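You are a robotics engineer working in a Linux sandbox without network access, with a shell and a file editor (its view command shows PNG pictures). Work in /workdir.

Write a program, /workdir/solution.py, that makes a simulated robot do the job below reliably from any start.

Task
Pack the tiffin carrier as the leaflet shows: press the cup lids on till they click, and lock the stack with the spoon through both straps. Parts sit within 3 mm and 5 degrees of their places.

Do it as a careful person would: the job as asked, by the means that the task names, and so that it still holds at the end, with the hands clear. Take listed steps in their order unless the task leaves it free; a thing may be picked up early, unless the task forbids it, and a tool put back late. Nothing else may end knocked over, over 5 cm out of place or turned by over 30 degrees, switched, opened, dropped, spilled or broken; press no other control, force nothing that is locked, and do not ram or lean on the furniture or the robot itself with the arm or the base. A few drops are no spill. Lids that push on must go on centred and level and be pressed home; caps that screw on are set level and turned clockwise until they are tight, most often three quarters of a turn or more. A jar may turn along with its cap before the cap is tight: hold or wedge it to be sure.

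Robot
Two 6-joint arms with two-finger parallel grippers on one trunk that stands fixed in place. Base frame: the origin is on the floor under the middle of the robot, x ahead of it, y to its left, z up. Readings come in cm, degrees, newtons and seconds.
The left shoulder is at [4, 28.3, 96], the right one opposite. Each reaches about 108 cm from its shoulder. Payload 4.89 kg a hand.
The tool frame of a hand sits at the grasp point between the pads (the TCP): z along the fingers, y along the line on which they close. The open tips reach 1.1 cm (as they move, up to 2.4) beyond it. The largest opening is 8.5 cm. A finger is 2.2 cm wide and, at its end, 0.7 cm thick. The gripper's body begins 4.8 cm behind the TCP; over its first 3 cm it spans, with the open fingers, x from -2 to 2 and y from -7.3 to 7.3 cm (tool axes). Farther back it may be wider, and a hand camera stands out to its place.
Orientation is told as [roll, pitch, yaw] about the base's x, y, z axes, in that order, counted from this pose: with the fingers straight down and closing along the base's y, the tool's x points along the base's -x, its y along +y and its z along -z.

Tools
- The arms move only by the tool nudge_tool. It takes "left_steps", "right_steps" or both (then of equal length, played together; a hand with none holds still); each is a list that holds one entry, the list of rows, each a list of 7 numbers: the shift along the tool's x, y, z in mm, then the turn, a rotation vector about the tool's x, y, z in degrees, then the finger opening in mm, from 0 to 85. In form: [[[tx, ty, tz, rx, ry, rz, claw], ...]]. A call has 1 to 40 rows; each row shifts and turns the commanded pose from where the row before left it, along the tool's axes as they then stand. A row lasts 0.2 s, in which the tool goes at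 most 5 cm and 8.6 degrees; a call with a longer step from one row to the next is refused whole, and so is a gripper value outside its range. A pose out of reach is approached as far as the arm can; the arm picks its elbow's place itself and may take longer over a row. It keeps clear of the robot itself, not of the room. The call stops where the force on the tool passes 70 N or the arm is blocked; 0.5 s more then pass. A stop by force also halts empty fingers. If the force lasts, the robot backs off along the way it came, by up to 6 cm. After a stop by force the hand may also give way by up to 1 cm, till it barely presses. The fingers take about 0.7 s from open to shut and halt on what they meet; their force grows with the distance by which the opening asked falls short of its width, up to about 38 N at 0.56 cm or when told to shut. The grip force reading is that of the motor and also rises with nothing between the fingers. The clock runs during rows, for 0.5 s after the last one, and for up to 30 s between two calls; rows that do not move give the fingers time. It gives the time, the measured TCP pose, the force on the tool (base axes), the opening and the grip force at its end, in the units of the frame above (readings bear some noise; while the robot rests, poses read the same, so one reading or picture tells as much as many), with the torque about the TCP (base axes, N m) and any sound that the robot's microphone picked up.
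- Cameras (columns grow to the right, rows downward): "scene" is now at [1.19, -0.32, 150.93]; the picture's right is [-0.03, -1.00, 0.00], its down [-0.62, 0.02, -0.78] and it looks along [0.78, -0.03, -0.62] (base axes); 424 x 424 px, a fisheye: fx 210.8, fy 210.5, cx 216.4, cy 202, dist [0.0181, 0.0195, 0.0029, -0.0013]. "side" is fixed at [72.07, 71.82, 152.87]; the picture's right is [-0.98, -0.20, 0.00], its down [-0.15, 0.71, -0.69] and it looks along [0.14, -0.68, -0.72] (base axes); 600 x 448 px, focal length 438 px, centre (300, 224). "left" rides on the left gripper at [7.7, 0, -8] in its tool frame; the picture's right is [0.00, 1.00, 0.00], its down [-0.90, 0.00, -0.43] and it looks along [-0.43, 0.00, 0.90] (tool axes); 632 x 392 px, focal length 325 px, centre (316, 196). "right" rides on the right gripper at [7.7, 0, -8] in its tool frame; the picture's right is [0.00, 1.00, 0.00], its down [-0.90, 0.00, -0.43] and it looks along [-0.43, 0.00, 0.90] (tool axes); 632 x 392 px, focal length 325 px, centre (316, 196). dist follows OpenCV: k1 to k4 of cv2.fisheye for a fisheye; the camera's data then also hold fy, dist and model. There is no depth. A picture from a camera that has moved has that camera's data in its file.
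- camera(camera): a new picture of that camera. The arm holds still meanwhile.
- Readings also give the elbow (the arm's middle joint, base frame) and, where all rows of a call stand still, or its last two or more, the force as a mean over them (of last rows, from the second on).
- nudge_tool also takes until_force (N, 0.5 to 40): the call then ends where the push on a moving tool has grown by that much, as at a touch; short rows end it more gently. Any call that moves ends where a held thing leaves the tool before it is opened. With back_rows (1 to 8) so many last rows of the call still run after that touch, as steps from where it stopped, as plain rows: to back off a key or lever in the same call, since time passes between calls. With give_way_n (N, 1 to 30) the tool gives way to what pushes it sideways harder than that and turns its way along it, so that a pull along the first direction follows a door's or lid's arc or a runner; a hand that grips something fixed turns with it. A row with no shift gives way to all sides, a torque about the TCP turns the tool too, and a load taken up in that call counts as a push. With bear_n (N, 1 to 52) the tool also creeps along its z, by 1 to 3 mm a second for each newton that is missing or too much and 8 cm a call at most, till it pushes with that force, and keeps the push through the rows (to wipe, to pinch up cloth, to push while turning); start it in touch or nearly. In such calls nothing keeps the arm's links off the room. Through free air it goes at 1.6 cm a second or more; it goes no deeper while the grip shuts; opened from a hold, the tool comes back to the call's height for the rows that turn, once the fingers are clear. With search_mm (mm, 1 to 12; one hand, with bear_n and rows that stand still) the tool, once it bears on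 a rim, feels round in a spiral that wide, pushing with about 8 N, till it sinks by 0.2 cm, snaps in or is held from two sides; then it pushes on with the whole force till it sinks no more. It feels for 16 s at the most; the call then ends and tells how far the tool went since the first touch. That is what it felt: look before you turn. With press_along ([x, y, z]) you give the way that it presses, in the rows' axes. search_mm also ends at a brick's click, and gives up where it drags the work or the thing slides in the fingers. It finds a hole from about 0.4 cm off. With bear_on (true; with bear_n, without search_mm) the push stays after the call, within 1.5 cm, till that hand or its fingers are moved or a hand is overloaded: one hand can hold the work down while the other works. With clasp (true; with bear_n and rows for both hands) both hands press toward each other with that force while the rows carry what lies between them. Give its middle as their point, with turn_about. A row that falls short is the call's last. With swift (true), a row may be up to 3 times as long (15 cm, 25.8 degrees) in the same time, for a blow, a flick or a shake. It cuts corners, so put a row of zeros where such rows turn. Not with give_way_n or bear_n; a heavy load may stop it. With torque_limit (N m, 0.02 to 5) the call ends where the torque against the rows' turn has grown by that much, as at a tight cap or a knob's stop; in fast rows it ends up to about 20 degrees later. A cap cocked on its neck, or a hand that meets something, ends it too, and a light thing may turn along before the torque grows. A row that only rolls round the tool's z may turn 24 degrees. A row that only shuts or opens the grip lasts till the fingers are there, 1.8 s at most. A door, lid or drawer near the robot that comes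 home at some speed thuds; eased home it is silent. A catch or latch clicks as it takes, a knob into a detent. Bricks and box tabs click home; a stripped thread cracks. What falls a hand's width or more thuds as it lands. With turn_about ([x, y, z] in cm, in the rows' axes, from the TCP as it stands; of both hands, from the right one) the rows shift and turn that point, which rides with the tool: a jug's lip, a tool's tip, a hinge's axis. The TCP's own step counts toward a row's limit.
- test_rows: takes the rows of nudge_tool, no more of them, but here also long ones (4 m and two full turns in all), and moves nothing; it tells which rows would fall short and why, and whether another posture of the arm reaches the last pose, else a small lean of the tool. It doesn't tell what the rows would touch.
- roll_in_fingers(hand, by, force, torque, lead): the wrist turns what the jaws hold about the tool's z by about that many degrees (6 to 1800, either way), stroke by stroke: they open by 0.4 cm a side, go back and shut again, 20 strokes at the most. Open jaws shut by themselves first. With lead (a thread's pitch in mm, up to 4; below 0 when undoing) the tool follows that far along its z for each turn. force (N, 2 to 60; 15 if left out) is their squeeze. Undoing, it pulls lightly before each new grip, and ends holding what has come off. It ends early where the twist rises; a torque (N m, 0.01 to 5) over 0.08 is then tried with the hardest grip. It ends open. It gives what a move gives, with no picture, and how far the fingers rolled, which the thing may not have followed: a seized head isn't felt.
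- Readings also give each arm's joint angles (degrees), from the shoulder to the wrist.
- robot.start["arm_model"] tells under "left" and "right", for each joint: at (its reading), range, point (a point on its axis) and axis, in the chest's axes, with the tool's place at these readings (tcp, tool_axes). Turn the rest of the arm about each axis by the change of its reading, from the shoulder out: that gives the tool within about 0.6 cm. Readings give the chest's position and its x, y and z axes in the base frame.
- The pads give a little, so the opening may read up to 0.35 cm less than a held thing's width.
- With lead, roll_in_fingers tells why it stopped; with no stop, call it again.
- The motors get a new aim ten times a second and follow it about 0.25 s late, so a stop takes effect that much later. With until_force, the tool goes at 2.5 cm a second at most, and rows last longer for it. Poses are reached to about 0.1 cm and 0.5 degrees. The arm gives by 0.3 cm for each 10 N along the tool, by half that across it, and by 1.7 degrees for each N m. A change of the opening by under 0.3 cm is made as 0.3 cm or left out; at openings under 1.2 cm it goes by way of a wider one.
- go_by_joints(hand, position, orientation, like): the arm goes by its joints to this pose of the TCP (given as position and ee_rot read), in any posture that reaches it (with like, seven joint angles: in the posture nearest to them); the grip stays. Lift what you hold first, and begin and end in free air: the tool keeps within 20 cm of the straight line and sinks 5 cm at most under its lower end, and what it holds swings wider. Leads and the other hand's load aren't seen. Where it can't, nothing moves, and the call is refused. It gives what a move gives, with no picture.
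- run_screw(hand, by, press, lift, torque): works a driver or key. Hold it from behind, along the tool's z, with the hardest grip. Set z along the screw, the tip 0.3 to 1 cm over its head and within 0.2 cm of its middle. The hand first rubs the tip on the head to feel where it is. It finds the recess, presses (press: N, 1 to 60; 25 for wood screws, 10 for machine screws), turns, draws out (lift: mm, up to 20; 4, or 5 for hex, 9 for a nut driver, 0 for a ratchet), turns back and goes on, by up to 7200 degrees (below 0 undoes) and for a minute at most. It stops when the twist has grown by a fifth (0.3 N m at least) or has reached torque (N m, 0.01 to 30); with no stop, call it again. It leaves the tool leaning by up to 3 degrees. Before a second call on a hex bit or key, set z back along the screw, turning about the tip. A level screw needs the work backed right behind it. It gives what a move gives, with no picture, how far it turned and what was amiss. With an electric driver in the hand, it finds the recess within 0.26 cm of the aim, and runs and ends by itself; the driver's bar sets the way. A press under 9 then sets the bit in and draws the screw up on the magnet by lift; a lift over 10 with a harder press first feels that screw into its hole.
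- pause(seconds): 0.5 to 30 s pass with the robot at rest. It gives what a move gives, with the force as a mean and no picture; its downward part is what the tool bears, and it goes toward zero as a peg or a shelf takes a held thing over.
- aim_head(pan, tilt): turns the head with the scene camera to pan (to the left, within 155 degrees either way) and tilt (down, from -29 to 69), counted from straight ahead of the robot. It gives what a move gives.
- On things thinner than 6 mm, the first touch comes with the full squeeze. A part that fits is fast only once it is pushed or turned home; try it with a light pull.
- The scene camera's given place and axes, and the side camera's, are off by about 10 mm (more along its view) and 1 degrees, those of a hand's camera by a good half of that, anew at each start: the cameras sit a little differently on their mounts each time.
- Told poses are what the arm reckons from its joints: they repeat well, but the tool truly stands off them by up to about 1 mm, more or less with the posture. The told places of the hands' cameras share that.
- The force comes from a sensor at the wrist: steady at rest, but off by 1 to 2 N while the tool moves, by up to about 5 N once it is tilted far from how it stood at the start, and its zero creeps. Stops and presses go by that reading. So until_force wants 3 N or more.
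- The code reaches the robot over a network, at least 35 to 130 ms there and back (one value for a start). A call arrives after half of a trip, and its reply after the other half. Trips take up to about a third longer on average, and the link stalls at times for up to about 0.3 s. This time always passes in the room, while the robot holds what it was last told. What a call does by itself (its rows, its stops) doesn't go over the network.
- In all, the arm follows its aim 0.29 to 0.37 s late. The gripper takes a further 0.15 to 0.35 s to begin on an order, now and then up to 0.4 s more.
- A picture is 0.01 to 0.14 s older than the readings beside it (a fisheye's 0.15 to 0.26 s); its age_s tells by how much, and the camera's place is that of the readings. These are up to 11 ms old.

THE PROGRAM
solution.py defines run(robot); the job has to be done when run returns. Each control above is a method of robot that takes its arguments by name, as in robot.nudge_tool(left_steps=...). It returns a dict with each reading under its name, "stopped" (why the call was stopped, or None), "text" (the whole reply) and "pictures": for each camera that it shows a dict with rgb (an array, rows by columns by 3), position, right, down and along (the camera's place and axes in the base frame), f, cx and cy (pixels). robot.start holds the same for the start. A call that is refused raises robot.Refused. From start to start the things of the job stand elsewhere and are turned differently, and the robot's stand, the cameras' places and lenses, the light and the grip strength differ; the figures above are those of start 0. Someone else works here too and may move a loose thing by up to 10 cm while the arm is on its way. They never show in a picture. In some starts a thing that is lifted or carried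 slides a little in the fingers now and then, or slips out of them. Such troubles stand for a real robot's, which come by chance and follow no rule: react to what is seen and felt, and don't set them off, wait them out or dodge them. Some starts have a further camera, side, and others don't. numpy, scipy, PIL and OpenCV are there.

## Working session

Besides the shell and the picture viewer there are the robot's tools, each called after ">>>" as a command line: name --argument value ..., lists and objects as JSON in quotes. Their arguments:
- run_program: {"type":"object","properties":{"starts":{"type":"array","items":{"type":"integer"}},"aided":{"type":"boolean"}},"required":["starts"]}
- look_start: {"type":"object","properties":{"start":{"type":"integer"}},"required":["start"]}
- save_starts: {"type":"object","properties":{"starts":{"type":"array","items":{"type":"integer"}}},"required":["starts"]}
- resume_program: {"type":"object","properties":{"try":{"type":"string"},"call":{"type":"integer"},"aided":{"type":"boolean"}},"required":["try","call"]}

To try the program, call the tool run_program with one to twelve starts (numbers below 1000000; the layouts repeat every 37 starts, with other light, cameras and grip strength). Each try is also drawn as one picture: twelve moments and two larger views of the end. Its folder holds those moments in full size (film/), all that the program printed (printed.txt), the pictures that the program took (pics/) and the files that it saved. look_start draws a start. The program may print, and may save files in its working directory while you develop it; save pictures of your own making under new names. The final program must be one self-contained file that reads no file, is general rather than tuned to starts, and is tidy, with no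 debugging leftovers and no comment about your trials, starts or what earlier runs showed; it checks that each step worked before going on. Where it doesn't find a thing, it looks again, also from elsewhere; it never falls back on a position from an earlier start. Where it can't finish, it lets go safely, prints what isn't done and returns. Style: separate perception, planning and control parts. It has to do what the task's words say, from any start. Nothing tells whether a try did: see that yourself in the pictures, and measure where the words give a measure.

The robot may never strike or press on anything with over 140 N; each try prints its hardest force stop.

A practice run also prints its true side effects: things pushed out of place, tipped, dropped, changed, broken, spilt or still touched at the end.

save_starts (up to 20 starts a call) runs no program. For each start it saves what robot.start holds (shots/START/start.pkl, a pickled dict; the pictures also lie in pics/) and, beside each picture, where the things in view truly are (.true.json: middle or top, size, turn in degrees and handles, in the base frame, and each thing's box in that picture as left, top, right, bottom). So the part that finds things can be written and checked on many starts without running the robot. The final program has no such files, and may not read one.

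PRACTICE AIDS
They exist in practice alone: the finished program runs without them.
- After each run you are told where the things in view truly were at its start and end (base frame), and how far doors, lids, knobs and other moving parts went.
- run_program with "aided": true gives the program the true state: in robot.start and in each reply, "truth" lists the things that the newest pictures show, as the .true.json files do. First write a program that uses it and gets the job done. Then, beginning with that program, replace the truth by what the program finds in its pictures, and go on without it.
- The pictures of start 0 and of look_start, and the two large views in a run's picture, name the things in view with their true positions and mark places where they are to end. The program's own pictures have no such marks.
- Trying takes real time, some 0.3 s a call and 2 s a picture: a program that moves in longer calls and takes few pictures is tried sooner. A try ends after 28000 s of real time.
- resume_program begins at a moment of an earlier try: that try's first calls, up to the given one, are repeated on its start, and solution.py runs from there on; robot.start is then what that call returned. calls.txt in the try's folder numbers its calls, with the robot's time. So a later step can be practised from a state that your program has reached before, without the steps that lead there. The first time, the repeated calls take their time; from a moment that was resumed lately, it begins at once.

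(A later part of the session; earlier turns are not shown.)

>>> run_program --starts '[206,207,208,209,210,211,212,213,214,215,216,217]'

```text
start 206: the program ran to its end; ended at 1680 s after 780 calls; force stops 0; side effects: none; picture: runs/082_start206/film.png
truly, at the start (base frame, cm): tiffin frame middle [79.7, -9.8, 83.2], turned -127.0 degrees; deep tiffin tin middle [69.5, 11.7, 78.6], turned -77.0 degrees; tiffin cover middle [66.5, 35.5, 76.6], turned -28.0 degrees; flatbread tin middle [91.8, 35.4, 77.4], turned -96.0 degrees; relish cup middle [71.2, -41.7, 77.1], turned 162.0 degrees; tiffin divider middle [76.7, -55.3, 76.5], turned -90.0 degrees; fried dumpling middle [80.9, -26.0, 77.4], turned 90.0 degrees; relish cup middle [66.0, -34.3, 77.1], turned 90.0 degrees; deep tiffin tin middle [87.2, 16.4, 78.6], turned 5.0 degrees; fried dumpling middle [80.9, -32.8, 77.4], turned 130.0 degrees; tiffin handle middle [87.5, -31.5, 79.1], turned -90.0 degrees; relish cup middle [66.1, -52.6, 77.1], turned -132.0 degrees; fried dumpling middle [80.9, -39.6, 77.4], turned 170.0 degrees; locking spoon middle [93.3, -34.9, 76.7], turned -90.0 degrees; relish cup lid middle [73.7, -26.5, 76.7], turned 90.0 degrees; relish cup lid middle [73.7, -34.3, 76.7], turned 90.0 degrees
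truly, at the end (base frame, cm): tiffin frame middle [70.1, -6.9, 83.2], turned -89.0 degrees; deep tiffin tin middle [70.1, -6.9, 77.4], turned -138.0 degrees; tiffin cover middle [70.1, -6.9, 89.5], turned 24.0 degrees; flatbread tin middle [70.1, -6.9, 87.2], turned -155.0 degrees; relish cup middle [73.2, -6.9, 76.4], turned 174.0 degrees; tiffin divider middle [69.3, -5.7, 82.2], turned 31.0 degrees; fried dumpling middle [66.7, -7.0, 82.2], turned 91.0 degrees; relish cup middle [68.6, -4.2, 76.4], turned 39.0 degrees; deep tiffin tin middle [70.0, -6.9, 82.9], turned -14.0 degrees; fried dumpling middle [71.7, -4.1, 82.2], turned 174.0 degrees; tiffin handle middle [70.1, -6.9, 93.3], turned 91.0 degrees; relish cup middle [68.6, -9.7, 76.4], turned -47.0 degrees; fried dumpling middle [71.8, -9.7, 82.2], turned 150.0 degrees; locking spoon middle [70.1, -9.1, 90.9], turned -89.0 degrees; relish cup lid middle [68.6, -4.2, 78.6], turned 16.0 degrees; relish cup lid middle [73.2, -6.9, 78.6], turned 97.0 degrees
Setback: the frame slipped out of the fingers.
Setback: the dumpling slipped out of the fingers.
The carrier is packed and locked.

start 207: the program ran to its end; ended at 1805 s after 856 calls; force stops 0; side effects: none; picture: runs/082_start207/film.png
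truly, at the start (base frame, cm): tiffin frame middle [92.9, -6.7, 83.2], turned 105.0 degrees; deep tiffin tin middle [75.6, 5.9, 78.6], turned -108.0 degrees; tiffin cover middle [73.4, 34.4, 76.4], turned 109.0 degrees; flatbread tin middle [94.2, 30.0, 77.4], turned -111.0 degrees; relish cup middle [71.2, -49.0, 77.1], turned -179.0 degrees; tiffin divider middle [82.9, -56.3, 76.5], turned 154.0 degrees; fried dumpling middle [76.6, -16.2, 75.9], turned -6.0 degrees; relish cup middle [70.0, -21.9, 76.4], turned 28.0 degrees; deep tiffin tin middle [90.7, 10.9, 78.6], turned 91.0 degrees; fried dumpling middle [69.9, -31.8, 77.4], turned -174.0 degrees; tiffin handle middle [92.5, -31.5, 79.1], turned -90.0 degrees; relish cup middle [71.0, -42.1, 77.1], turned 90.0 degrees; fried dumpling middle [85.9, -39.6, 77.4], turned 170.0 degrees; locking spoon middle [98.3, -34.9, 76.7], turned -90.0 degrees; relish cup lid middle [97.2, -52.5, 76.7], turned -139.0 degrees; relish cup lid middle [78.0, -30.6, 76.7], turned -60.0 degrees
truly, at the end (base frame, cm): tiffin frame middle [81.7, -6.8, 83.2], turned 93.0 degrees; deep tiffin tin middle [81.7, -6.9, 77.4], turned 170.0 degrees; tiffin cover middle [81.6, -6.8, 89.5], turned 71.0 degrees; flatbread tin middle [81.7, -6.8, 87.2], turned -119.0 degrees; relish cup middle [84.8, -6.7, 76.4], turned -115.0 degrees; tiffin divider middle [83.0, -6.8, 82.2], turned -87.0 degrees; fried dumpling middle [83.2, -3.9, 82.2], turned 168.0 degrees; relish cup middle [80.0, -4.3, 76.4], turned -85.0 degrees; deep tiffin tin middle [81.7, -6.9, 82.9], turned 93.0 degrees; fried dumpling middle [83.5, -9.6, 82.2], turned 133.0 degrees; tiffin handle middle [81.7, -6.8, 93.3], turned 92.0 degrees; relish cup middle [80.3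, -9.6, 76.4], turned 172.0 degrees; fried dumpling middle [78.4, -7.1, 82.2], turned -175.0 degrees; locking spoon middle [81.7, -9.1, 90.9], turned -87.0 degrees; relish cup lid middle [80.3, -9.6, 78.6], turned 152.0 degrees; relish cup lid middle [84.8, -6.7, 78.6], turned -102.0 degrees
Setback: the dumpling had fallen over.
Setback: the dumpling had fallen over.
The carrier is packed and locked.

start 208: the program ran to its end; ended at 1715 s after 757 calls; force stops 0; side effects: none; picture: runs/082_start208/film.png
truly, at the start (base frame, cm): tiffin frame middle [84.7, -4.5, 83.2], turned -174.0 degrees; deep tiffin tin middle [67.4, 18.5, 78.6], turned 22.0 degrees; tiffin cover middle [69.4, 36.7, 76.6], turned 108.0 degrees; flatbread tin middle [89.8, 32.6, 77.4], turned -28.0 degrees; relish cup middle [64.6, -27.1, 77.1], turned 60.0 degrees; tiffin divider middle [84.5, -47.7, 77.4], turned -1.0 degrees; fried dumpling middle [80.9, -27.3, 77.4], turned 89.0 degrees; relish cup middle [65.9, -35.4, 77.1], turned 89.0 degrees; deep tiffin tin middle [87.6, 14.2, 78.6], turned 88.0 degrees; fried dumpling middle [80.9, -34.1, 77.4], turned 129.0 degrees; tiffin handle middle [87.5, -32.8, 79.1], turned -91.0 degrees; relish cup middle [65.9, -43.2, 77.1], turned 89.0 degrees; fried dumpling middle [70.0, -53.0, 77.4], turned 82.0 degrees; locking spoon middle [93.2, -36.4, 76.7], turned -91.0 degrees; relish cup lid middle [73.2, -23.4, 76.0], turned -29.0 degrees; relish cup lid middle [73.6, -35.5, 76.7], turned 89.0 degrees
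truly, at the end (base frame, cm): tiffin frame middle [70.8, -8.7, 83.2], turned 89.0 degrees; deep tiffin tin middle [70.8, -8.7, 77.4], turned -47.0 degrees; tiffin cover middle [70.7, -8.7, 89.5], turned 68.0 degrees; flatbread tin middle [70.7, -8.6, 87.2], turned -57.0 degrees; relish cup middle [73.9, -8.7, 76.4], turned 60.0 degrees; tiffin divider middle [70.1, -7.6, 82.2], turned 30.0 degrees; fried dumpling middle [72.3, -6.0, 82.2], turned 179.0 degrees; relish cup middle [69.3, -6.0, 76.4], turned 59.0 degrees; deep tiffin tin middle [70.8, -8.7, 82.9], turned 78.0 degrees; fried dumpling middle [67.4, -8.7, 82.2], turned 129.0 degrees; tiffin handle middle [70.8, -8.6, 93.3], turned 90.0 degrees; relish cup middle [69.3, -11.3, 76.4], turned 165.0 degrees; fried dumpling middle [72.4, -11.6, 82.2], turned 43.0 degrees; locking spoon middle [70.8, -10.9, 90.9], turned -90.0 degrees; relish cup lid middle [69.3, -11.3, 78.6], turned 151.0 degrees; relish cup lid middle [69.3, -6.0, 78.6], turned 41.0 degrees
The carrier is packed and locked.

start 209: the program ran to its end; ended at 1597 s after 694 calls; force stops 0; side effects: none; picture: runs/082_start209/film.png
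truly, at the start (base frame, cm): tiffin frame middle [83.0, -9.9, 83.2], turned -141.0 degrees; deep tiffin tin middle [78.2, 9.3, 78.6], turned 45.0 degrees; tiffin cover middle [85.9, 29.1, 76.6], turned 111.0 degrees; flatbread tin middle [103.3, 29.6, 77.4], turned -81.0 degrees; relish cup middle [74.6, -23.9, 77.1], turned -41.0 degrees; tiffin divider middle [93.8, -52.1, 77.4], turned 62.0 degrees; fried dumpling middle [74.9, -43.7, 77.4], turned -112.0 degrees; relish cup middle [76.0, -34.3, 77.1], turned 90.0 degrees; deep tiffin tin middle [96.1, 12.2, 78.6], turned 90.0 degrees; fried dumpling middle [90.9, -32.8, 77.4], turned 130.0 degrees; tiffin handle middle [97.5, -31.5, 79.1], turned -90.0 degrees; relish cup middle [80.7, -51.6, 77.1], turned -135.0 degrees; fried dumpling middle [90.9, -39.6, 77.4], turned 170.0 degrees; locking spoon middle [103.3, -34.9, 76.7], turned -90.0 degrees; relish cup lid middle [87.9, -24.8, 76.7], turned 142.0 degrees; relish cup lid middle [83.7, -34.3, 76.7], turned 90.0 degrees
truly, at the end (base frame, cm): tiffin frame middle [80.0, -9.4, 83.2], turned -88.0 degrees; deep tiffin tin middle [79.9, -9.4, 77.4], turned -40.0 degrees; tiffin cover middle [79.8, -9.3, 89.5], turned 136.0 degrees; flatbread tin middle [79.8, -9.3, 87.2], turned -84.0 degrees; relish cup middle [83.0, -9.3, 76.4], turned -43.0 degrees; tiffin divider middle [79.2, -10.5, 82.2], turned 151.0 degrees; fried dumpling middle [81.5, -12.2, 82.2], turned -163.0 degrees; relish cup middle [78.3, -6.7, 76.4], turned 40.0 degrees; deep tiffin tin middle [79.8, -9.3, 82.9], turned 67.0 degrees; fried dumpling middle [76.6, -9.4, 82.2], turned 133.0 degrees; tiffin handle middle [79.9, -9.3, 93.3], turned -89.0 degrees; relish cup middle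 [78.4, -12.0, 76.4], turned -45.0 degrees; fried dumpling middle [81.4, -6.5, 82.2], turned -89.0 degrees; locking spoon middle [80.0, -11.7, 90.9], turned -88.0 degrees; relish cup lid middle [78.4, -12.0, 78.6], turned -65.0 degrees; relish cup lid middle [78.3, -6.7, 78.6], turned 32.0 degrees
The carrier is packed and locked.

start 210: the program ran to its end; ended at 1667 s after 715 calls; force stops 0; side effects: none; picture: runs/082_start210/film.png
truly, at the start (base frame, cm): tiffin frame middle [87.6, -9.0, 83.2], turned 28.0 degrees; deep tiffin tin middle [69.6, 10.4, 78.6], turned 155.0 degrees; tiffin cover middle [71.0, 30.0, 76.6], turned -165.0 degrees; flatbread tin middle [92.0, 34.9, 77.4], turned 28.0 degrees; relish cup middle [71.4, -23.8, 77.1], turned -24.0 degrees; tiffin divider middle [89.7, -46.3, 77.4], turned 0.0 degrees; fried dumpling middle [85.9, -26.0, 77.4], turned 90.0 degrees; relish cup middle [71.0, -34.3, 77.1], turned 90.0 degrees; deep tiffin tin middle [91.1, 14.4, 78.6], turned -113.0 degrees; fried dumpling middle [85.9, -32.8, 77.4], turned 130.0 degrees; tiffin handle middle [92.5, -31.5, 79.1], turned -90.0 degrees; relish cup middle [71.0, -42.1, 77.1], turned 90.0 degrees; fried dumpling middle [69.8, -50.3, 77.4], turned -109.0 degrees; locking spoon middle [98.3, -35.0, 76.7], turned -90.0 degrees; relish cup lid middle [77.3, -52.4, 76.7], turned 168.0 degrees; relish cup lid middle [78.7, -34.3, 76.7], turned 90.0 degrees
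truly, at the end (base frame, cm): tiffin frame middle [74.8, -7.6, 83.2], turned 91.0 degrees; deep tiffin tin middle [74.8, -7.6, 77.4], turned 88.0 degrees; tiffin cover middle [74.8, -7.7, 89.5], turned -152.0 degrees; flatbread tin middle [74.7, -7.7, 87.2], turned -19.0 degrees; relish cup middle [77.9, -7.5, 76.4], turned -28.0 degrees; tiffin divider middle [74.1, -6.4, 82.2], turned 31.0 degrees; fried dumpling middle [71.5, -7.6, 82.2], turned 91.0 degrees; relish cup middle [73.1, -5.0, 76.4], turned 15.0 degrees; deep tiffin tin middle [74.8, -7.6, 82.9], turned -110.0 degrees; fried dumpling middle [76.3, -4.8, 82.2], turned 162.0 degrees; tiffin handle middle [74.7, -7.6, 93.3], turned 91.0 degrees; relish cup middle [73.3, -10.3, 76.4], turned 162.0 degrees; fried dumpling middle [76.4, -10.5, 82.2], turned -147.0 degrees; locking spoon middle [74.8, -9.9, 90.9], turned -89.0 degrees; relish cup lid middle [77.9, -7.5, 78.6], turned 59.0 degrees; relish cup lid middle [73.3, -10.3, 78.6], turned 163.0 degrees
Setback: the lid slipped out of the fingers.
The carrier is packed and locked.

start 211: the program ran to its end; ended at 1793 s after 794 calls; force stops 0; side effects: none; picture: runs/082_start211/film.png
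truly, at the start (base frame, cm): tiffin frame middle [85.3, 2.0, 83.2], turned 98.0 degrees; deep tiffin tin middle [74.6, 22.1, 78.6], turned -142.0 degrees; tiffin cover middle [70.0, 42.9, 76.6], turned 53.0 degrees; flatbread tin middle [95.3, 47.4, 77.3], turned 135.0 degrees; relish cup middle [70.0, -17.8, 77.1], turned 73.0 degrees; tiffin divider middle [91.8, -45.3, 77.4], turned 159.0 degrees; fried dumpling middle [89.0, -7.9, 75.9], turned -62.0 degrees; relish cup middle [69.9, -24.3, 77.1], turned 87.0 degrees; deep tiffin tin middle [91.8, 24.0, 78.6], turned 87.0 degrees; fried dumpling middle [84.9, -23.6, 77.4], turned 127.0 degrees; tiffin handle middle [91.5, -22.7, 79.1], turned -93.0 degrees; relish cup middle [72.0, -42.3, 77.1], turned -161.0 degrees; fried dumpling middle [78.1, -33.7, 77.4], turned 60.0 degrees; locking spoon middle [97.1, -26.5, 76.7], turned -93.0 degrees; relish cup lid middle [78.0, -16.9, 76.7], turned 87.0 degrees; relish cup lid middle [77.6, -24.7, 76.7], turned 87.0 degrees
truly, at the end (base frame, cm): tiffin frame middle [74.7, 1.7, 83.2], turned 89.0 degrees; deep tiffin tin middle [74.6, 1.7, 77.4], turned 149.0 degrees; tiffin cover middle [74.7, 1.7, 89.5], turned 43.0 degrees; flatbread tin middle [74.6, 1.7, 87.2], turned 4.0 degrees; relish cup middle [77.8, 1.7, 76.4], turned 25.0 degrees; tiffin divider middle [76.1, 1.7, 82.2], turned -91.0 degrees; fried dumpling middle [76.4, 4.6, 82.2], turned 118.0 degrees; relish cup middle [73.1, 4.5, 76.4], turned 21.0 degrees; deep tiffin tin middle [74.6, 1.7, 82.9], turned 87.0 degrees; fried dumpling middle [71.3, 1.8, 82.2], turned 127.0 degrees; tiffin handle middle [74.8, 1.7, 93.3], turned -91.0 degrees; relish cup middle [73.0, -0.9, 76.4], turned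 -80.0 degrees; fried dumpling middle [76.2, -1.1, 82.2], turned -1.0 degrees; locking spoon middle [74.6, -0.6, 90.9], turned -90.0 degrees; relish cup lid middle [73.0, -0.9, 78.6], turned 147.0 degrees; relish cup lid middle [73.1, 4.5, 78.6], turned 151.0 degrees
Setback: the dumpling had fallen over.
Setback: the dumpling had fallen over.
The carrier is packed and locked.

start 212: the program ran to its end; ended at 1672 s after 771 calls; force stops 0; side effects: none; picture: runs/082_start212/film.png
truly, at the start (base frame, cm): tiffin frame middle [80.0, -2.9, 83.2], turned -8.0 degrees; deep tiffin tin middle [73.9, 18.6, 78.6], turned 54.0 degrees; tiffin cover middle [71.0, 46.5, 76.5], turned 110.0 degrees; flatbread tin middle [92.5, 41.8, 77.4], turned -175.0 degrees; relish cup middle [70.1, -17.8, 77.1], turned 90.0 degrees; tiffin divider middle [88.8, -37.6, 77.4], turned 0.0 degrees; fried dumpling middle [85.0, -17.2, 77.4], turned 90.0 degrees; relish cup middle [70.1, -25.6, 77.1], turned 90.0 degrees; deep tiffin tin middle [92.5, 25.6, 78.6], turned 97.0 degrees; fried dumpling middle [85.0, -24.0, 77.4], turned 130.0 degrees; tiffin handle middle [91.6, -22.7, 79.1], turned -90.0 degrees; relish cup middle [71.6, -33.8, 77.1], turned -79.0 degrees; fried dumpling middle [85.0, -30.8, 77.4], turned 170.0 degrees; locking spoon middle [97.4, -26.2, 76.7], turned -90.0 degrees; relish cup lid middle [77.8, -17.7, 76.7], turned 90.0 degrees; relish cup lid middle [77.8, -25.5, 76.7], turned 90.0 degrees
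truly, at the end (base frame, cm): tiffin frame middle [74.6, 0.3, 83.2], turned 91.0 degrees; deep tiffin tin middle [74.6, 0.3, 77.4], turned -5.0 degrees; tiffin cover middle [74.6, 0.3, 89.5], turned 50.0 degrees; flatbread tin middle [74.5, 0.4, 87.2], turned 116.0 degrees; relish cup middle [77.7, 0.3, 76.4], turned 80.0 degrees; tiffin divider middle [73.9, 1.4, 82.2], turned 31.0 degrees; fried dumpling middle [76.3, -2.4, 82.2], turned -15.0 degrees; relish cup middle [73.0, 3.0, 76.4], turned 26.0 degrees; deep tiffin tin middle [74.5, 0.4, 82.9], turned 97.0 degrees; fried dumpling middle [76.2, 3.1, 82.2], turned -135.0 degrees; tiffin handle middle [74.6, 0.3, 93.3], turned -90.0 degrees; relish cup middle [73.0, -2.4, 76.4], turned -7.0 degrees; fried dumpling middle [71.2, 0.3, 82.2], turned 169.0 degrees; locking spoon middle [74.5, -1.8, 90.9], turned -89.0 degrees; relish cup lid middle [73.0, -2.4, 78.6], turned 155.0 degrees; relish cup lid middle [73.0, 3.0, 78.6], turned 16.0 degrees
Setback: the cup slipped out of the fingers.
Setback: the cup slipped out of the fingers.
Setback: the flatbread tin slipped out of the fingers.
The carrier is packed and locked.

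start 213: the program ran to its end; ended at 1662 s after 747 calls; force stops 0; side effects: none; picture: runs/082_start213/film.png
truly, at the start (base frame, cm): tiffin frame middle [78.2, -16.4, 83.2], turned -171.0 degrees; deep tiffin tin middle [71.9, 5.9, 78.6], turned 152.0 degrees; tiffin cover middle [73.2, 30.7, 76.6], turned 102.0 degrees; flatbread tin middle [91.2, 22.4, 77.4], turned -101.0 degrees; relish cup middle [73.8, -29.3, 76.5], turned 12.0 degrees; tiffin divider middle [94.8, -58.9, 77.4], turned 170.0 degrees; fried dumpling middle [76.9, -56.4, 77.4], turned -24.0 degrees; relish cup middle [69.7, -41.4, 77.1], turned 91.0 degrees; deep tiffin tin middle [90.8, 4.8, 78.6], turned -94.0 degrees; fried dumpling middle [84.6, -39.6, 77.4], turned 131.0 degrees; tiffin handle middle [91.1, -38.1, 79.1], turned -89.0 degrees; relish cup middle [69.9, -49.2, 77.1], turned 91.0 degrees; fried dumpling middle [84.7, -46.4, 77.4], turned 171.0 degrees; locking spoon middle [97.0, -41.5, 76.7], turned -89.0 degrees; relish cup lid middle [82.4, -31.3, 76.7], turned 27.0 degrees; relish cup lid middle [77.4, -41.3, 76.7], turned 91.0 degrees
truly, at the end (base frame, cm): tiffin frame middle [74.9, -13.8, 83.2], turned -92.0 degrees; deep tiffin tin middle [74.9, -13.9, 77.4], turned 66.0 degrees; tiffin cover middle [74.8, -13.9, 89.5], turned 126.0 degrees; flatbread tin middle [74.8, -13.8, 87.2], turned -87.0 degrees; relish cup middle [77.9, -14.0, 76.4], turned -30.0 degrees; tiffin divider middle [76.2, -13.9, 82.2], turned -92.0 degrees; fried dumpling middle [76.4, -16.7, 82.2], turned -66.0 degrees; deep tiffin tin middle [74.8, -13.8, 82.9], turned -89.0 degrees; fried dumpling middle [76.6, -11.0, 82.2], turned -140.0 degrees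; tiffin handle middle [74.9, -13.8, 93.3], turned 87.0 degrees; relish cup middle [73.2, -16.4, 76.4], turned 169.0 degrees; fried dumpling middle [71.6, -13.7, 82.2], turned 180.0 degrees; locking spoon middle [74.8, -16.0, 90.9], turned -92.0 degrees; relish cup lid middle [73.3, -11.1, 78.6], turned -46.0 degrees; relish cup lid middle [77.9, -14.0, 78.6], turned 135.0 degrees; relish cup lid middle [73.2, -16.4, 78.6], turned -156.0 degrees
Setback: the cup had to be put where it can be gripped.
The carrier is packed and locked.

start 214: the program ran to its end; ended at 3327 s after 1594 calls; force stops 0; side effects: none; picture: runs/082_start214/film.png
truly, at the start (base frame, cm): tiffin frame middle [78.6, -1.2, 83.2], turned -67.0 degrees; deep tiffin tin middle [73.8, 22.6, 78.6], turned 173.0 degrees; tiffin cover middle [70.5, 43.2, 76.6], turned 150.0 degrees; flatbread tin middle [95.0, 47.4, 77.2], turned 64.0 degrees; relish cup middle [70.4, -15.0, 77.1], turned -39.0 degrees; tiffin divider middle [87.2, -42.7, 77.4], turned 70.0 degrees; fried dumpling middle [85.9, -16.0, 77.4], turned 90.0 degrees; relish cup middle [71.0, -24.3, 77.1], turned 90.0 degrees; deep tiffin tin middle [94.3, 25.3, 78.6], turned 96.0 degrees; fried dumpling middle [96.7, -39.4, 77.4], turned -175.0 degrees; tiffin handle middle [92.5, -21.5, 79.1], turned -90.0 degrees; relish cup middle [70.1, -36.2, 77.1], turned 123.0 degrees; fried dumpling middle [85.9, -29.6, 77.4], turned 170.0 degrees; locking spoon middle [98.3, -24.9, 76.7], turned -90.0 degrees; relish cup lid middle [78.7, -16.5, 76.7], turned 90.0 degrees; relish cup lid middle [78.7, -24.3, 76.7], turned 90.0 degrees
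truly, at the end (base frame, cm): tiffin frame middle [75.6, 1.3, 83.2], turned -90.0 degrees; deep tiffin tin middle [75.5, 1.3, 77.4], turned 101.0 degrees; tiffin cover middle [70.5, 43.2, 76.6], turned 150.0 degrees; flatbread tin middle [95.0, 47.4, 77.2], turned 64.0 degrees; relish cup middle [78.6, 1.3, 76.4], turned -51.0 degrees; tiffin divider middle [91.1, 5.3, 75.8], turned 152.0 degrees; fried dumpling middle [76.2, -2.4, 82.5], turned 5.0 degrees; relish cup middle [74.0, 4.1, 76.4], turned 23.0 degrees; deep tiffin tin middle [75.2, 1.3, 83.2], turned 79.0 degrees; fried dumpling middle [72.1, 0.2, 82.7], turned -66.0 degrees; tiffin handle middle [92.5, -21.5, 79.1], turned -90.0 degrees; relish cup middle [73.9, -1.4, 76.4], turned -164.0 degrees; fried dumpling middle [77.8, 4.0, 82.3], turned -139.0 degrees; locking spoon middle [98.3, -24.9, 76.7], turned -90.0 degrees; relish cup lid middle [78.6, 1.3, 78.6], turned 77.0 degrees; relish cup lid middle [74.0, 4.1, 78.6], turned 14.0 degrees
Setback: the divider has swung in the fingers.
Setback: the divider has swung in the fingers.
Setback: the divider has swung in the fingers.
Setback: the divider has swung in the fingers.
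Setback: the divider has swung in the fingers.
Setback: the divider won't go down.
Setback: the divider slipped out of the fingers.
Setback: the divider has swung in the fingers.
Setback: the divider has swung in the fingers.
Setback: the divider isn't where it was.
Setback: the divider had to be put where it can be gripped.
Setback: the divider has swung in the fingers.
Setback: the divider has swung in the fingers.
Setback: the divider has swung in the fingers.
Setback: the divider has swung in the fingers.
Setback: the divider had to be put where it can be gripped.
Setback: the divider won't go down.
Stopped: too many tries have failed. Not done: divider, dumpling 1, dumpling 2, dumpling 3, flatbread tin, cover, handle, spoon

start 215: the program ran to its end; ended at 1630 s after 717 calls; force stops 0; side effects: none; picture: runs/082_start215/film.png
truly, at the start (base frame, cm): tiffin frame middle [89.5, 3.0, 83.2], turned 92.0 degrees; deep tiffin tin middle [70.3, 16.7, 78.6], turned -30.0 degrees; tiffin cover middle [74.3, 39.9, 76.6], turned 22.0 degrees; flatbread tin middle [93.9, 45.3, 77.4], turned 122.0 degrees; relish cup middle [69.6, -15.8, 77.1], turned 92.0 degrees; tiffin divider middle [89.0, -35.0, 77.4], turned 2.0 degrees; fried dumpling middle [85.3, -21.3, 77.4], turned 30.0 degrees; relish cup middle [69.9, -23.6, 77.1], turned 92.0 degrees; deep tiffin tin middle [94.1, 24.7, 78.6], turned 4.0 degrees; fried dumpling middle [78.1, -40.9, 77.4], turned -121.0 degrees; tiffin handle middle [91.2, -20.0, 79.1], turned -88.0 degrees; relish cup middle [70.2, -30.0, 77.1], turned -174.0 degrees; fried dumpling middle [84.9, -28.4, 77.4], turned 172.0 degrees; locking spoon middle [97.2, -23.3, 76.7], turned -88.0 degrees;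 relish cup lid middle [79.4, -13.2, 76.7], turned 166.0 degrees; relish cup lid middle [77.6, -23.3, 76.7], turned 92.0 degrees
truly, at the end (base frame, cm): tiffin frame middle [75.9, 0.2, 83.2], turned 89.0 degrees; deep tiffin tin middle [75.9, 0.2, 77.4], turned -92.0 degrees; tiffin cover middle [75.9, 0.1, 89.5], turned -18.0 degrees; flatbread tin middle [75.9, 0.2, 87.2], turned 122.0 degrees; relish cup middle [78.9, 0.2, 76.4], turned 66.0 degrees; tiffin divider middle [75.3, 1.4, 82.2], turned 30.0 degrees; fried dumpling middle [72.6, 0.3, 82.2], turned 18.0 degrees; relish cup middle [74.4, 2.9, 76.4], turned -20.0 degrees; deep tiffin tin middle [75.9, 0.3, 82.9], turned -7.0 degrees; fried dumpling middle [77.6, -2.7, 82.2], turned -171.0 degrees; tiffin handle middle [76.0, 0.2, 93.3], turned -90.0 degrees; relish cup middle [74.2, -2.4, 76.4], turned -105.0 degrees; fried dumpling middle [77.7, 3.1, 82.2], turned -149.0 degrees; locking spoon middle [75.9, -2.0, 90.9], turned -90.0 degrees; relish cup lid middle [74.2, -2.4, 78.6], turned -126.0 degrees; relish cup lid middle [78.9, 0.2, 78.6], turned 126.0 degrees
The carrier is packed and locked.

start 216: the program ran to its end; ended at 1627 s after 718 calls; force stops 0; side effects: none; picture: runs/082_start216/film.png
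truly, at the start (base frame, cm): tiffin frame middle [84.5, 2.1, 83.2], turned 143.0 degrees; deep tiffin tin middle [74.9, 22.3, 78.6], turned 148.0 degrees; tiffin cover middle [76.9, 43.9, 76.6], turned -116.0 degrees; flatbread tin middle [99.3, 40.4, 77.4], turned 6.0 degrees; relish cup middle [78.6, -23.6, 77.1], turned -7.0 degrees; tiffin divider middle [91.1, -41.4, 77.4], turned -87.0 degrees; fried dumpling middle [85.9, -14.3, 77.4], turned 90.0 degrees; relish cup middle [70.8, -19.3, 77.1], turned 11.0 degrees; deep tiffin tin middle [92.1, 24.4, 78.6], turned 87.0 degrees; fried dumpling middle [79.2, -15.5, 77.4], turned 129.0 degrees; tiffin handle middle [92.5, -19.8, 79.1], turned -90.0 degrees; relish cup middle [71.0, -30.4, 77.1], turned 90.0 degrees; fried dumpling middle [86.1, -22.3, 77.4], turned -155.0 degrees; locking spoon middle [98.3, -23.2, 76.7], turned -90.0 degrees; relish cup lid middle [74.4, -41.1, 76.7], turned 87.0 degrees; relish cup lid middle [77.3, -34.8, 76.7], turned 180.0 degrees
truly, at the end (base frame, cm): tiffin frame middle [75.7, 2.9, 83.2], turned 90.0 degrees; deep tiffin tin middle [75.7, 2.9, 77.4], turned 81.0 degrees; tiffin cover middle [75.7, 3.0, 89.5], turned -163.0 degrees; flatbread tin middle [75.6, 3.0, 87.2], turned -111.0 degrees; relish cup middle [78.8, 2.9, 76.4], turned -13.0 degrees; tiffin divider middle [77.0, 2.9, 82.2], turned -90.0 degrees; fried dumpling middle [77.3, 5.7, 82.2], turned 140.0 degrees; relish cup middle [74.1, 5.6, 76.4], turned -56.0 degrees; deep tiffin tin middle [75.7, 2.9, 82.9], turned 89.0 degrees; fried dumpling middle [77.3, 0.1, 82.2], turned 59.0 degrees; tiffin handle middle [75.7, 2.9, 93.3], turned -91.0 degrees; relish cup middle [74.1, 0.2, 76.4], turned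 164.0 degrees; fried dumpling middle [72.5, 2.9, 82.2], turned -154.0 degrees; locking spoon middle [75.6, 0.7, 90.9], turned -90.0 degrees; relish cup lid middle [78.8, 2.9, 78.6], turned 29.0 degrees; relish cup lid middle [74.1, 5.6, 78.6], turned -95.0 degrees
The carrier is packed and locked.

start 217: the program ran to its end; ended at 1617 s after 715 calls; force stops 0; side effects: none; picture: runs/082_start217/film.png
truly, at the start (base frame, cm): tiffin frame middle [77.2, -6.5, 83.2], turned -99.0 degrees; deep tiffin tin middle [69.6, 11.3, 78.6], turned 155.0 degrees; tiffin cover middle [72.3, 26.8, 76.6], turned 86.0 degrees; flatbread tin middle [88.6, 31.3, 77.4], turned 35.0 degrees; relish cup middle [72.9, -42.8, 77.1], turned 75.0 degrees; tiffin divider middle [83.5, -47.7, 77.4], turned -3.0 degrees; fried dumpling middle [80.7, -27.2, 77.4], turned 87.0 degrees; relish cup middle [65.4, -34.8, 77.1], turned 87.0 degrees; deep tiffin tin middle [86.1, 12.0, 78.6], turned -3.0 degrees; fried dumpling middle [80.4, -34.0, 77.4], turned 127.0 degrees; tiffin handle middle [87.0, -33.0, 79.1], turned -93.0 degrees; relish cup middle [65.0, -42.6, 77.1], turned 87.0 degrees; fried dumpling middle [80.0, -40.8, 77.4], turned 167.0 degrees; locking spoon middle [92.6, -36.8, 76.7], turned -93.0 degrees; relish cup lid middle [72.7, -53.6, 76.7], turned -20.0 degrees; relish cup lid middle [73.1, -35.1, 76.7], turned 87.0 degrees
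truly, at the end (base frame, cm): tiffin frame middle [70.0, -10.5, 83.2], turned -90.0 degrees; deep tiffin tin middle [70.0, -10.5, 77.4], turned 98.0 degrees; tiffin cover middle [69.9, -10.5, 89.5], turned 19.0 degrees; flatbread tin middle [70.0, -10.5, 87.2], turned -23.0 degrees; relish cup middle [73.1, -10.5, 76.4], turned 87.0 degrees; tiffin divider middle [69.2, -9.3, 82.2], turned 30.0 degrees; fried dumpling middle [66.6, -10.5, 82.2], turned 86.0 degrees; relish cup middle [68.4, -7.9, 76.4], turned 9.0 degrees; deep tiffin tin middle [70.0, -10.5, 82.9], turned -31.0 degrees; fried dumpling middle [71.6, -7.5, 82.2], turned 158.0 degrees; tiffin handle middle [69.9, -10.6, 93.3], turned 90.0 degrees; relish cup middle [68.3, -13.2, 76.4], turned 159.0 degrees; fried dumpling middle [71.6, -13.4, 82.2], turned 147.0 degrees; locking spoon middle [70.0, -12.6, 90.9], turned -90.0 degrees; relish cup lid middle [68.4, -7.9, 78.6], turned 14.0 degrees; relish cup lid middle [68.3, -13.2, 78.6], turned 158.0 degrees
The carrier is packed and locked.
```

View /workdir/runs/082_start214/film.png

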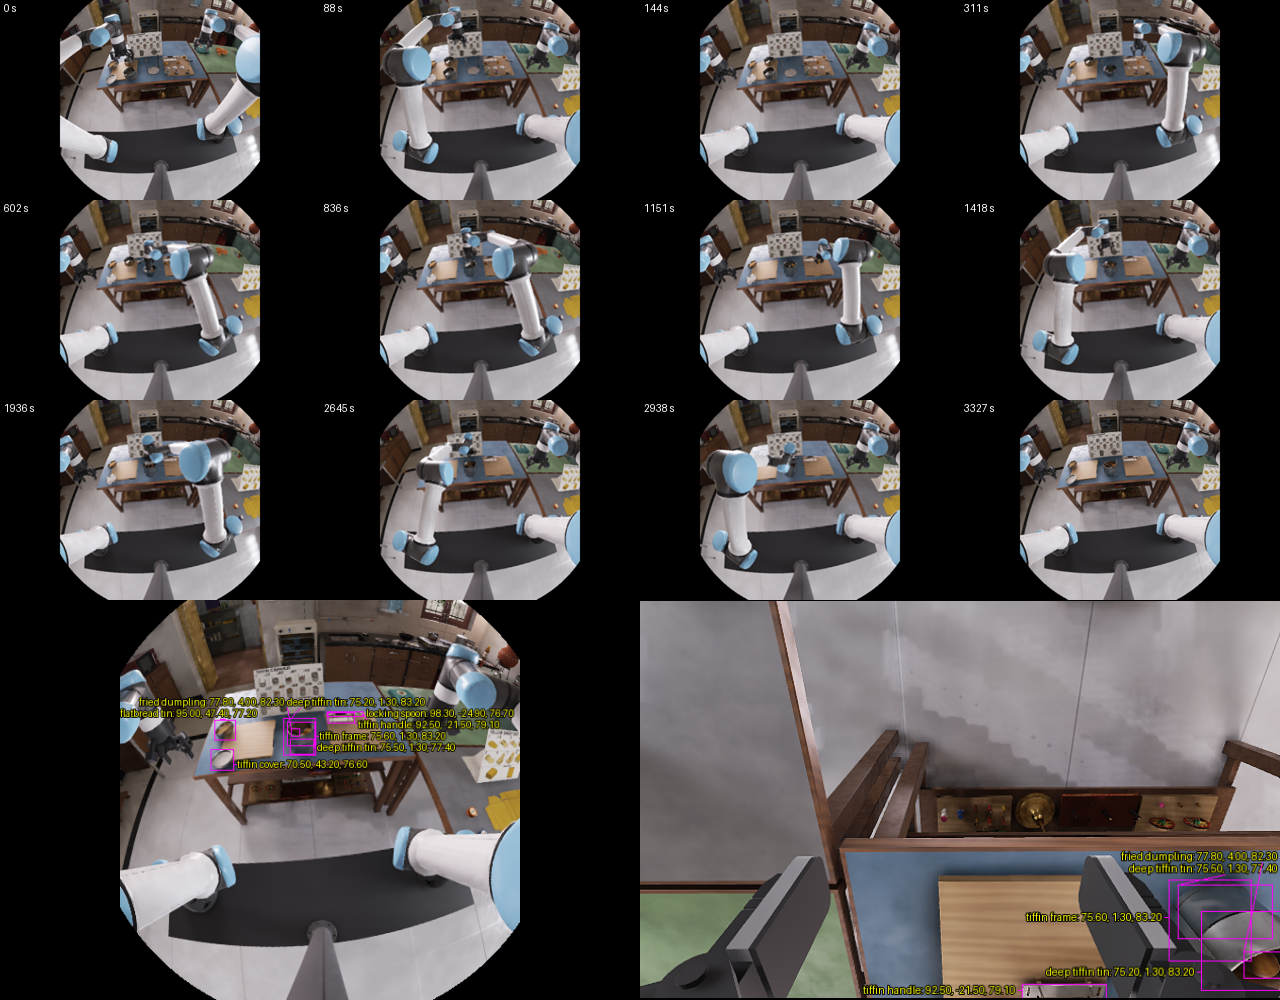

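```bash
cd /workdir; ls runs/082_start214; cat runs/082_start214/printed.txt; wc -l src/*; ls runs/082_start214/pics | wc -l; head -5 runs/082_start214/calls.txt; cat build.sh; cat dev/ed.py
```

```text
calls.txt
film
film.png
pics
printed.txt
solution.py
Setback: the divider has swung in the fingers.
Setback: the divider has swung in the fingers.
Setback: the divider has swung in the fingers.
Setback: the divider has swung in the fingers.
Setback: the divider has swung in the fingers.
Setback: the divider won't go down.
Setback: the divider slipped out of the fingers.
Setback: the divider has swung in the fingers.
Setback: the divider has swung in the fingers.
Setback: the divider isn't where it was.
Setback: the divider had to be put where it can be gripped.
Setback: the divider has swung in the fingers.
Setback: the divider has swung in the fingers.
Setback: the divider has swung in the fingers.
Setback: the divider has swung in the fingers.
Setback: the divider had to be put where it can be gripped.
Setback: the divider won't go down.
Stopped: too many tries have failed. Not done: divider, dumpling 1, dumpling 2, dumpling 3, flatbread tin, cover, handle, spoon
   119 src/p1_geometry.py
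   384 src/p2_models.py
   529 src/p3_perception.py
   523 src/p4_planning.py
   204 src/p5_control.py
   569 src/p6_job.py
  2328 total
856
1 2.8 s nudge_tool
2 7.7 s nudge_tool
3 9.3 s nudge_tool
4 9.4 s camera
5 12.1 s nudge_tool
#!/bin/bash
cd /workdir; cat src/p[1-6]*.py > solution.py; for f in "$@"; do cat dev/$f.py >> solution.py; done; python3 -c "import ast;ast.parse(open('solution.py').read())"
p1='/workdir/src/p1_geometry.py';p2='/workdir/src/p2_models.py'; p3='/workdir/src/p3_perception.py'; p4='/workdir/src/p4_planning.py'; p5='/workdir/src/p5_control.py'; p6='/workdir/src/p6_job.py'; tr='/workdir/dev/trace.py'
def sub(f,a,b,n=1):
    s=open(f).read(); assert a in s,(f,a); open(f,'w').write(s.replace(a,b,n))
def cut(f,a,b,new):
    s=open(f).read(); i=s.index(a); j=s.index(b,i) if b else len(s); open(f,'w').write(s[:i]+new+s[j:])
```

```bash
cd /workdir; sed -n 1,330p src/p6_job.py
```

```text
# ======================================================================================
# The job
# ======================================================================================

class Unfinished(Exception):
    """The job can't go on."""


PARKED = {"left": pose([42, 40, 108], FINGERS_DOWN), "right": pose([42, -40, 108], FINGERS_DOWN)}
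ATTEMPTS = 10
CLOSE_ENOUGH = 0.65  # share of the allowed error above which a part is put right


class Job:
    def __init__(self, robot):
        self.robot = robot
        self.arms = {side: Arm(robot, side) for side in ARM_BASE}
        self.ready = []  # the sides whose cameras are calibrated
        self.busy = None  # the arm that moved last
        self.scene = None
        self.doubtful = []  # spots that need another look
        self.origin = None  # the pose from which a part was last picked up
        self.stack_views = []  # of the stack as it is now; none if it has been touched since
        self.stack_lost = False
        self.rolls_left = 6  # how often a dumpling may still be turned toward upright

    # ---- moving about

    def travel(self, arm, goal, opening=None):
        """Take the hand through free air, with the other one out of its way."""
        for other in self.arms.values():
            if other is not arm and norm(other.place - place_of(PARKED[other.side])) > 2:
                self.route(other, PARKED[other.side], WIDE_OPEN)
        self.route(arm, goal, opening)

    def route(self, arm, goal, opening):
        self.busy = arm
        arm.withdraw()
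        corners = plan_route(Space(self.scene, arm.side), arm.pose, goal, max(arm.width, opening or 0), arm.held)
        if corners is None:
            raise NoWay("there is no clear way")
        if opening is not None:
            arm.claw = opening
        arm.move(corners)

    def nearest_arm(self, point):
        return self.arms[min(self.ready, key=lambda side: norm(point - ARM_BASE[side]))]

    def look_round(self, arm, target, distance, rolls):
        """Views of the target from several sides."""
        if posture(arm.side, arm.pose).roll * (rolls[-1] - rolls[0]) > 0:
            rolls = rolls[::-1]
        opening, views = None if arm.held else WIDE_OPEN, []
        for roll in rolls:
            tool = plan_view(Space(self.scene, arm.side), target, distance, roll, opening or arm.width, arm.held)
            if tool is not None:
                with contextlib.suppress(NoWay):
                    self.travel(arm, tool, opening)
                    views.append(arm.look())
        if len(views) < 2:
            raise NoWay("the camera can't get there")
        return views

    # ---- finding the parts

    def locate_boards(self):
        pictures = [picture for name, picture in self.robot.start["pictures"].items() if name != "side"]
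        for pan in (0, 40, -40, None):
            boards = find_boards(pictures)
            if min(board.score for board in boards) > 0.1:
                return boards
            if pan is not None:
                self.robot.aim_head(pan=pan, tilt=42)
                pictures.append(self.robot.camera(camera="scene")["pictures"]["scene"])
        raise Unfinished("the boards with the parts can't be seen")

    def survey(self):
        """Look over both boards and the gap between them, and calibrate the cameras on the way."""
        self.scene = scene = Scene(self.locate_boards())
        self.origin = scene.table
        gap_views = []
        for board, shapes, half_size in zip(scene.boards, (SMALL_PARTS, TINS), (32, 36)):
            arm = self.arms[min(ARM_BASE, key=lambda side: norm(board.place - ARM_BASE[side]))]
            views = self.look_round(arm, board.middle, half_size + 6, range(-150, 151, 60))
            way = np.sign(posture(arm.side, arm.pose).roll)
            views += self.look_round(arm, place_of(scene.table), half_size + 6, (80 * way, -20 * way))
            gap_views += views[-2:]
            if arm.side not in self.ready:
                calibrate_by_pads(views)
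                calibrate_by_board(views, board)
                plain = [shape for shape in shapes if shape in (CUP, HANDLE, *TINS)]
                calibrate(views, find_parts(plain, views, board.pose, half_size, tolerance=1.5))
            found = find_parts(shapes, views, board.pose, half_size, scene.loose, [board])
            if arm.side not in self.ready:
                calibrate(views, [part for part in found if part.shape is not DUMPLING], 0.2)
                self.ready.append(arm.side)
            scene.loose += found
            for part in found:
                self.follow(part, views, leeway(part.shape), 0.2)
            for seen in find_parts([board.shape], views, board.pose, 24, height=2):
                board.pose = level_pose([*seen.place[:2], TABLE_HEIGHT], yaw_of(seen.pose))
        scene.loose += find_parts([FRAME], gap_views, scene.table, 26, scene.parts())

    def look_over(self, spot, turn):
        """Check the parts round a spot on the table, and look there for those that are missing."""
        scene = self.scene
        centre = level_pose([*spot[:2], TABLE_HEIGHT], yaw_of(scene.table))
        views = self.look_round(self.nearest_arm(spot), place_of(centre), 34, np.arange(-140, 141, 70) + turn)
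        for part in [part for part in scene.loose if norm((part.place - spot)[:2]) < 14]:
            if not self.follow(part, views, leeway(part.shape)):
                scene.remove(part)
        if scene.missing():
            scene.loose += find_parts(scene.missing(), views, centre, 22, scene.parts(), scene.boards)

    def look_inside(self):
        """Look for the missing parts in the open top of the stack."""
        scene = self.scene
        floor = scene.stack.pose @ pose(place_of(scene.waiting()[0].seat)[2] * UP)
        known = [part for part in scene.parts() if part.shape in (CLOSED_CUP, *scene.missing())]
        finds = find_parts(scene.missing(), self.stack_views, floor, 8, known, [scene.stack], tolerance=3,
                           in_tin=True)
        scene.loose += [part for part in finds if scene.in_stack(part.place)]

    def search(self):
        """Look at the doubtful spots, and then all over the table while a part is missing."""
        scene = self.scene
        while self.doubtful:
            self.look_over(self.doubtful.pop(), 0)
        everywhere = [apply(scene.table, [x, y, 0]) for y in (-42, -22, 0, 22, 42) for x in (-7, 7)]
        everywhere.sort(key=lambda spot: norm(spot - place_of(self.origin)))
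        for number, spot in enumerate([place_of(self.origin), *everywhere]):
            if scene.missing():
                with contextlib.suppress(NoWay):
                    self.look_over(spot, 3 * number)
            if scene.missing() and scene.stack and number == 0:
                self.look_inside()
            self.clear_stack()
        if scene.missing():
            raise Unfinished(f"the {scene.missing()[0].name} can't be found")

    def follow(self, part, views, freedom, slack=0.5):
        """Refine a part's pose from the views; tells whether they bear it out."""
        others = self.scene.parts(without=part)
        seen = fit(part, views, freedom, others, slack)
        if distance_between(seen, part) > 2 * slack:
            seen = fit(seen, views, freedom, others, slack)
        if seen.score < min(part.shape.least_score, part.shape.kind.least_score) - 0.07:
            return False
        if part.shape.kind is DUMPLING and not looks_right(seen, views):
            return False
        level = settled(seen, self.scene.rest_heights(seen))
        if level:
            seen = fit(level, views, leeway(part.shape, height=0.001, tilt=0.01), others, slack=0.2)
        part.pose, part.score = seen.pose, seen.score
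        return True

    def measure_stack(self, views, yaw):
        """The stack as the views show it, turned by about this much at most."""
        stack = self.scene.stack
        seen = fit(stack, views, [1.0, 1.0, 0.3, 0.01, 0.01, yaw], self.scene.parts(without=stack))
        if seen.score < 0.33:
            self.stack_lost = True
            raise Setback("the carrier isn't where it was")
        return seen

    def find_stack(self):
        """Look for a stack that has been moved. If it is still the bare frame, that is to be set up anew."""
        scene = self.scene
        views = self.look_round(self.busy, scene.stack.middle, 34, range(-140, 141, 70))
        finds = find_parts([scene.stack.shape], views, scene.stack.pose, 14, height=scene.stack.shape.height)
        if not finds:
            raise Setback("the carrier can't be found")
        scene.move_stack(finds[0])
        self.stack_lost = False
        if scene.done == [FOOTING] and not scene.packed:
            scene.loose, scene.stack, scene.done = [*scene.loose, scene.stack], None, []

    def inspect(self):
        """Measure the stack and what lies open in it."""
        scene = self.scene
        top = max((part.middle[2] for part in scene.packed.values()), default=scene.stack.middle[2])
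        views = self.look_round(self.busy, np.append(scene.stack.place[:2], top), 26, (-115, 0, 115))
        scene.move_stack(self.measure_stack(views, yaw=10.0))
        for part in list(scene.packed.values()):
            if not self.follow(part, views, leeway(part.shape)):
                scene.remove(part)
        handle = scene.packed.get(CROWN)
        if handle and misfit(handle, scene.seat_of(CROWN)) < 2.5:  # it hides the straps that it sits on
            seen = handle.pose
            scene.move_stack(replace(scene.stack, pose=level_pose(scene.stack.place, yaw_of(seen))))
            handle.pose = seen
        self.stack_views = views

    def examine(self, dumpling):
        """See from close by whether a dumpling has rolled off its flat bottom, and note it in its shape."""
        arm, views = self.nearest_arm(dumpling.place), []
        space = Space(self.scene, arm.side)
        tools = [plan_close_view(space, dumpling.middle, side) for side in range(0, 360, 45)]
        for tool in sorted((tool for tool in tools if tool is not None), key=lambda T: posture(arm.side, T).roll):
            with contextlib.suppress(NoWay):
                self.travel(arm, tool, WIDE_OPEN)
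                views.append(arm.look())
        tilt, way = 0, 0
        if len(views) > 2:
            if not self.follow(dumpling, views, leeway(DUMPLING, tilt=0.01)):
                self.scene.remove(dumpling)
                raise Setback("the dumpling isn't where it was")
            tilt, way = roll_of(fit(dumpling, views, leeway(DUMPLING, tilt=0.01), slack=0.2), views)
        if tilt and not self.rolls_left:
            print("A dumpling can't be stood on its flat bottom, and is packed as it lies.")
            tilt = 0
        self.rolls_left -= tilt > 0
        dumpling.shape, dumpling.pose = ROLLED.get(tilt, DUMPLING), level_pose(dumpling.place, way)
        dumpling.examined = True

    def take_stock(self):
        """Free the hands and make sure where everything is."""
        if self.stack_lost:
            self.find_stack()
        self.free_hands()
        if self.scene.stack and not self.stack_views:
            self.inspect()
        self.search()
        for part in self.scene.loose:
            if part.shape.kind is DUMPLING and self.scene.waiting()[0] in DUMPLINGS and not part.examined:
                self.examine(part)
            if part.shape in RIGHTING:
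                part.examined = False
                self.stand_up(part)
                raise Setback(f"the {part.shape.kind.name} had fallen over")

    # ---- handling

    def grasp(self, part, plan):
        """Close the fingers on the part, after two looks at it on the way."""
        arm, scene = self.arms[plan.side], self.scene
        inside, views, self.stack_views = scene.in_stack(part.place), [], []
        freedom = leeway(part.shape, height=0.1, tilt=0.7)
        for stop in (0, 1, 2):
            way = way_to(scene, part.shape, part.pose, plan.grasp)
            if stop == 0:
                self.travel(arm, way[0], scene.opening_for(part))
            else:
                arm.way_out = way[stop - 1::-1]
                if arm.feel([way[stop]], 6.0, 0.5):
                    scene.felt += [] if inside else [apply(arm.pose, finger_ends(arm.width))]
                    raise Setback(f"the hand touched something on its way to the {part.shape.name}")
            if stop < 2:
                views.append(arm.look())
                seen = self.follow(replace(part), views[-1:], freedom) and self.follow(part, views, freedom)
                if not seen and inside:  # little of it shows in there, so go by the stack
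                    scene.move_stack(self.measure_stack(views, yaw=0.1))
                elif not seen:
                    scene.remove(part)
                    raise Setback(f"the {part.shape.name} isn't where it was")
        self.origin, scene.felt = part.pose, []
        arm.take_hold(part, plan.grasp)
        scene.remove(part)
        if not inside:
            arm.way_out = arm.way_out[:1]
        return arm

    def bring(self, arm, target):
        """Carry the held part to just before target(), a pose that is measured anew on the way."""
        def way():
            return way_to(self.scene, arm.held.shape, target(), inverse(arm.held.pose))

        inside = self.scene.in_stack(place_of(target()))
        self.travel(arm, way()[0 if inside else 1])
        views = [arm.look()]
        if inside:
            if arm.slide() > 0.7:
                raise Setback(f"the {arm.held.shape.name} has slid in the fingers")
            self.scene.move_stack(self.measure_stack(views, yaw=0.1))
            self.enter(arm, *way()[:2])
            self.scene.move_stack(self.measure_stack([*views, arm.look()], yaw=0.1))
        arm.way_out = way()[1::-1]

    def enter(self, arm, outer, near):
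        """Go down between the straps; where the part lands on one of them, try a little to the side."""
        for aside in (0, 0.2, -0.2, 0.35, -0.35):
            offset = aside * self.scene.stack.pose[:3, 0]
            arm.way_out = [shifted(outer, offset)]
            arm.creep(arm.way_out)
            if not arm.feel([shifted(near, offset)], 5.0, 0.25):
                return
        raise Setback(f"the {arm.held.shape.name} won't go in between the straps")

    def seat(self, arm, target):
        """Set the held part on its seat; where it comes to rest too high, try a little to the side."""
        def lowered(offset):
            goal = shifted(target @ inverse(arm.held.pose), self.scene.stack.pose[:3, :2] @ offset)
            return arm.lower(goal, seating.rim)

        seating, heights = SEATINGS.get(arm.held.shape, Seating([(0, 0)])), []
        for offset in seating.offsets:
            heights.append(lowered(offset))
            if heights[-1] < max(seating.too_high, min(heights[0] - 0.3, 0.8)):
                return
            arm.creep([shifted(arm.pose, max(0.35, seating.rim + 0.8 - heights[-1]) * UP)])
            before = arm.held.pose
            arm.look()
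            if tilt_of(inverse(before) @ arm.held.pose) > 10:
                raise Setback(f"the {arm.held.shape.name} has swung in the fingers")
        if min(heights) > 0.8:
            raise Setback(f"the {arm.held.shape.name} won't go down")
        lowered(seating.offsets[np.argmin(heights)])

    def put(self, arm, target):
        """Set the held part down at a pose on the table and take the hand away. Gives the part."""
        self.bring(arm, lambda: target)
        arm.lower(target @ inverse(arm.held.pose))
        part = arm.let_go()
        arm.withdraw()
        return part

    def set_down(self, arm, spots):
        """Put the held part at the first of these poses that the hand can get to."""
        for in_hand, spot in itertools.product((arm.held.pose, arm.as_taken), spots):
            arm.held.pose = in_hand
            turn = plan_turn(self.scene, arm.side, arm.held, spot)
            if turn is not None:
                return self.scene.loose.append(self.put(arm, spot @ turned(UP, turn)))
        raise Unfinished(f"there is no free place for the {arm.held.shape.name}")

    def free_hands(self):
        """Put a held part back where it came from, if it lay level on the table there, or else near by."""
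        for arm in self.arms.values():
```

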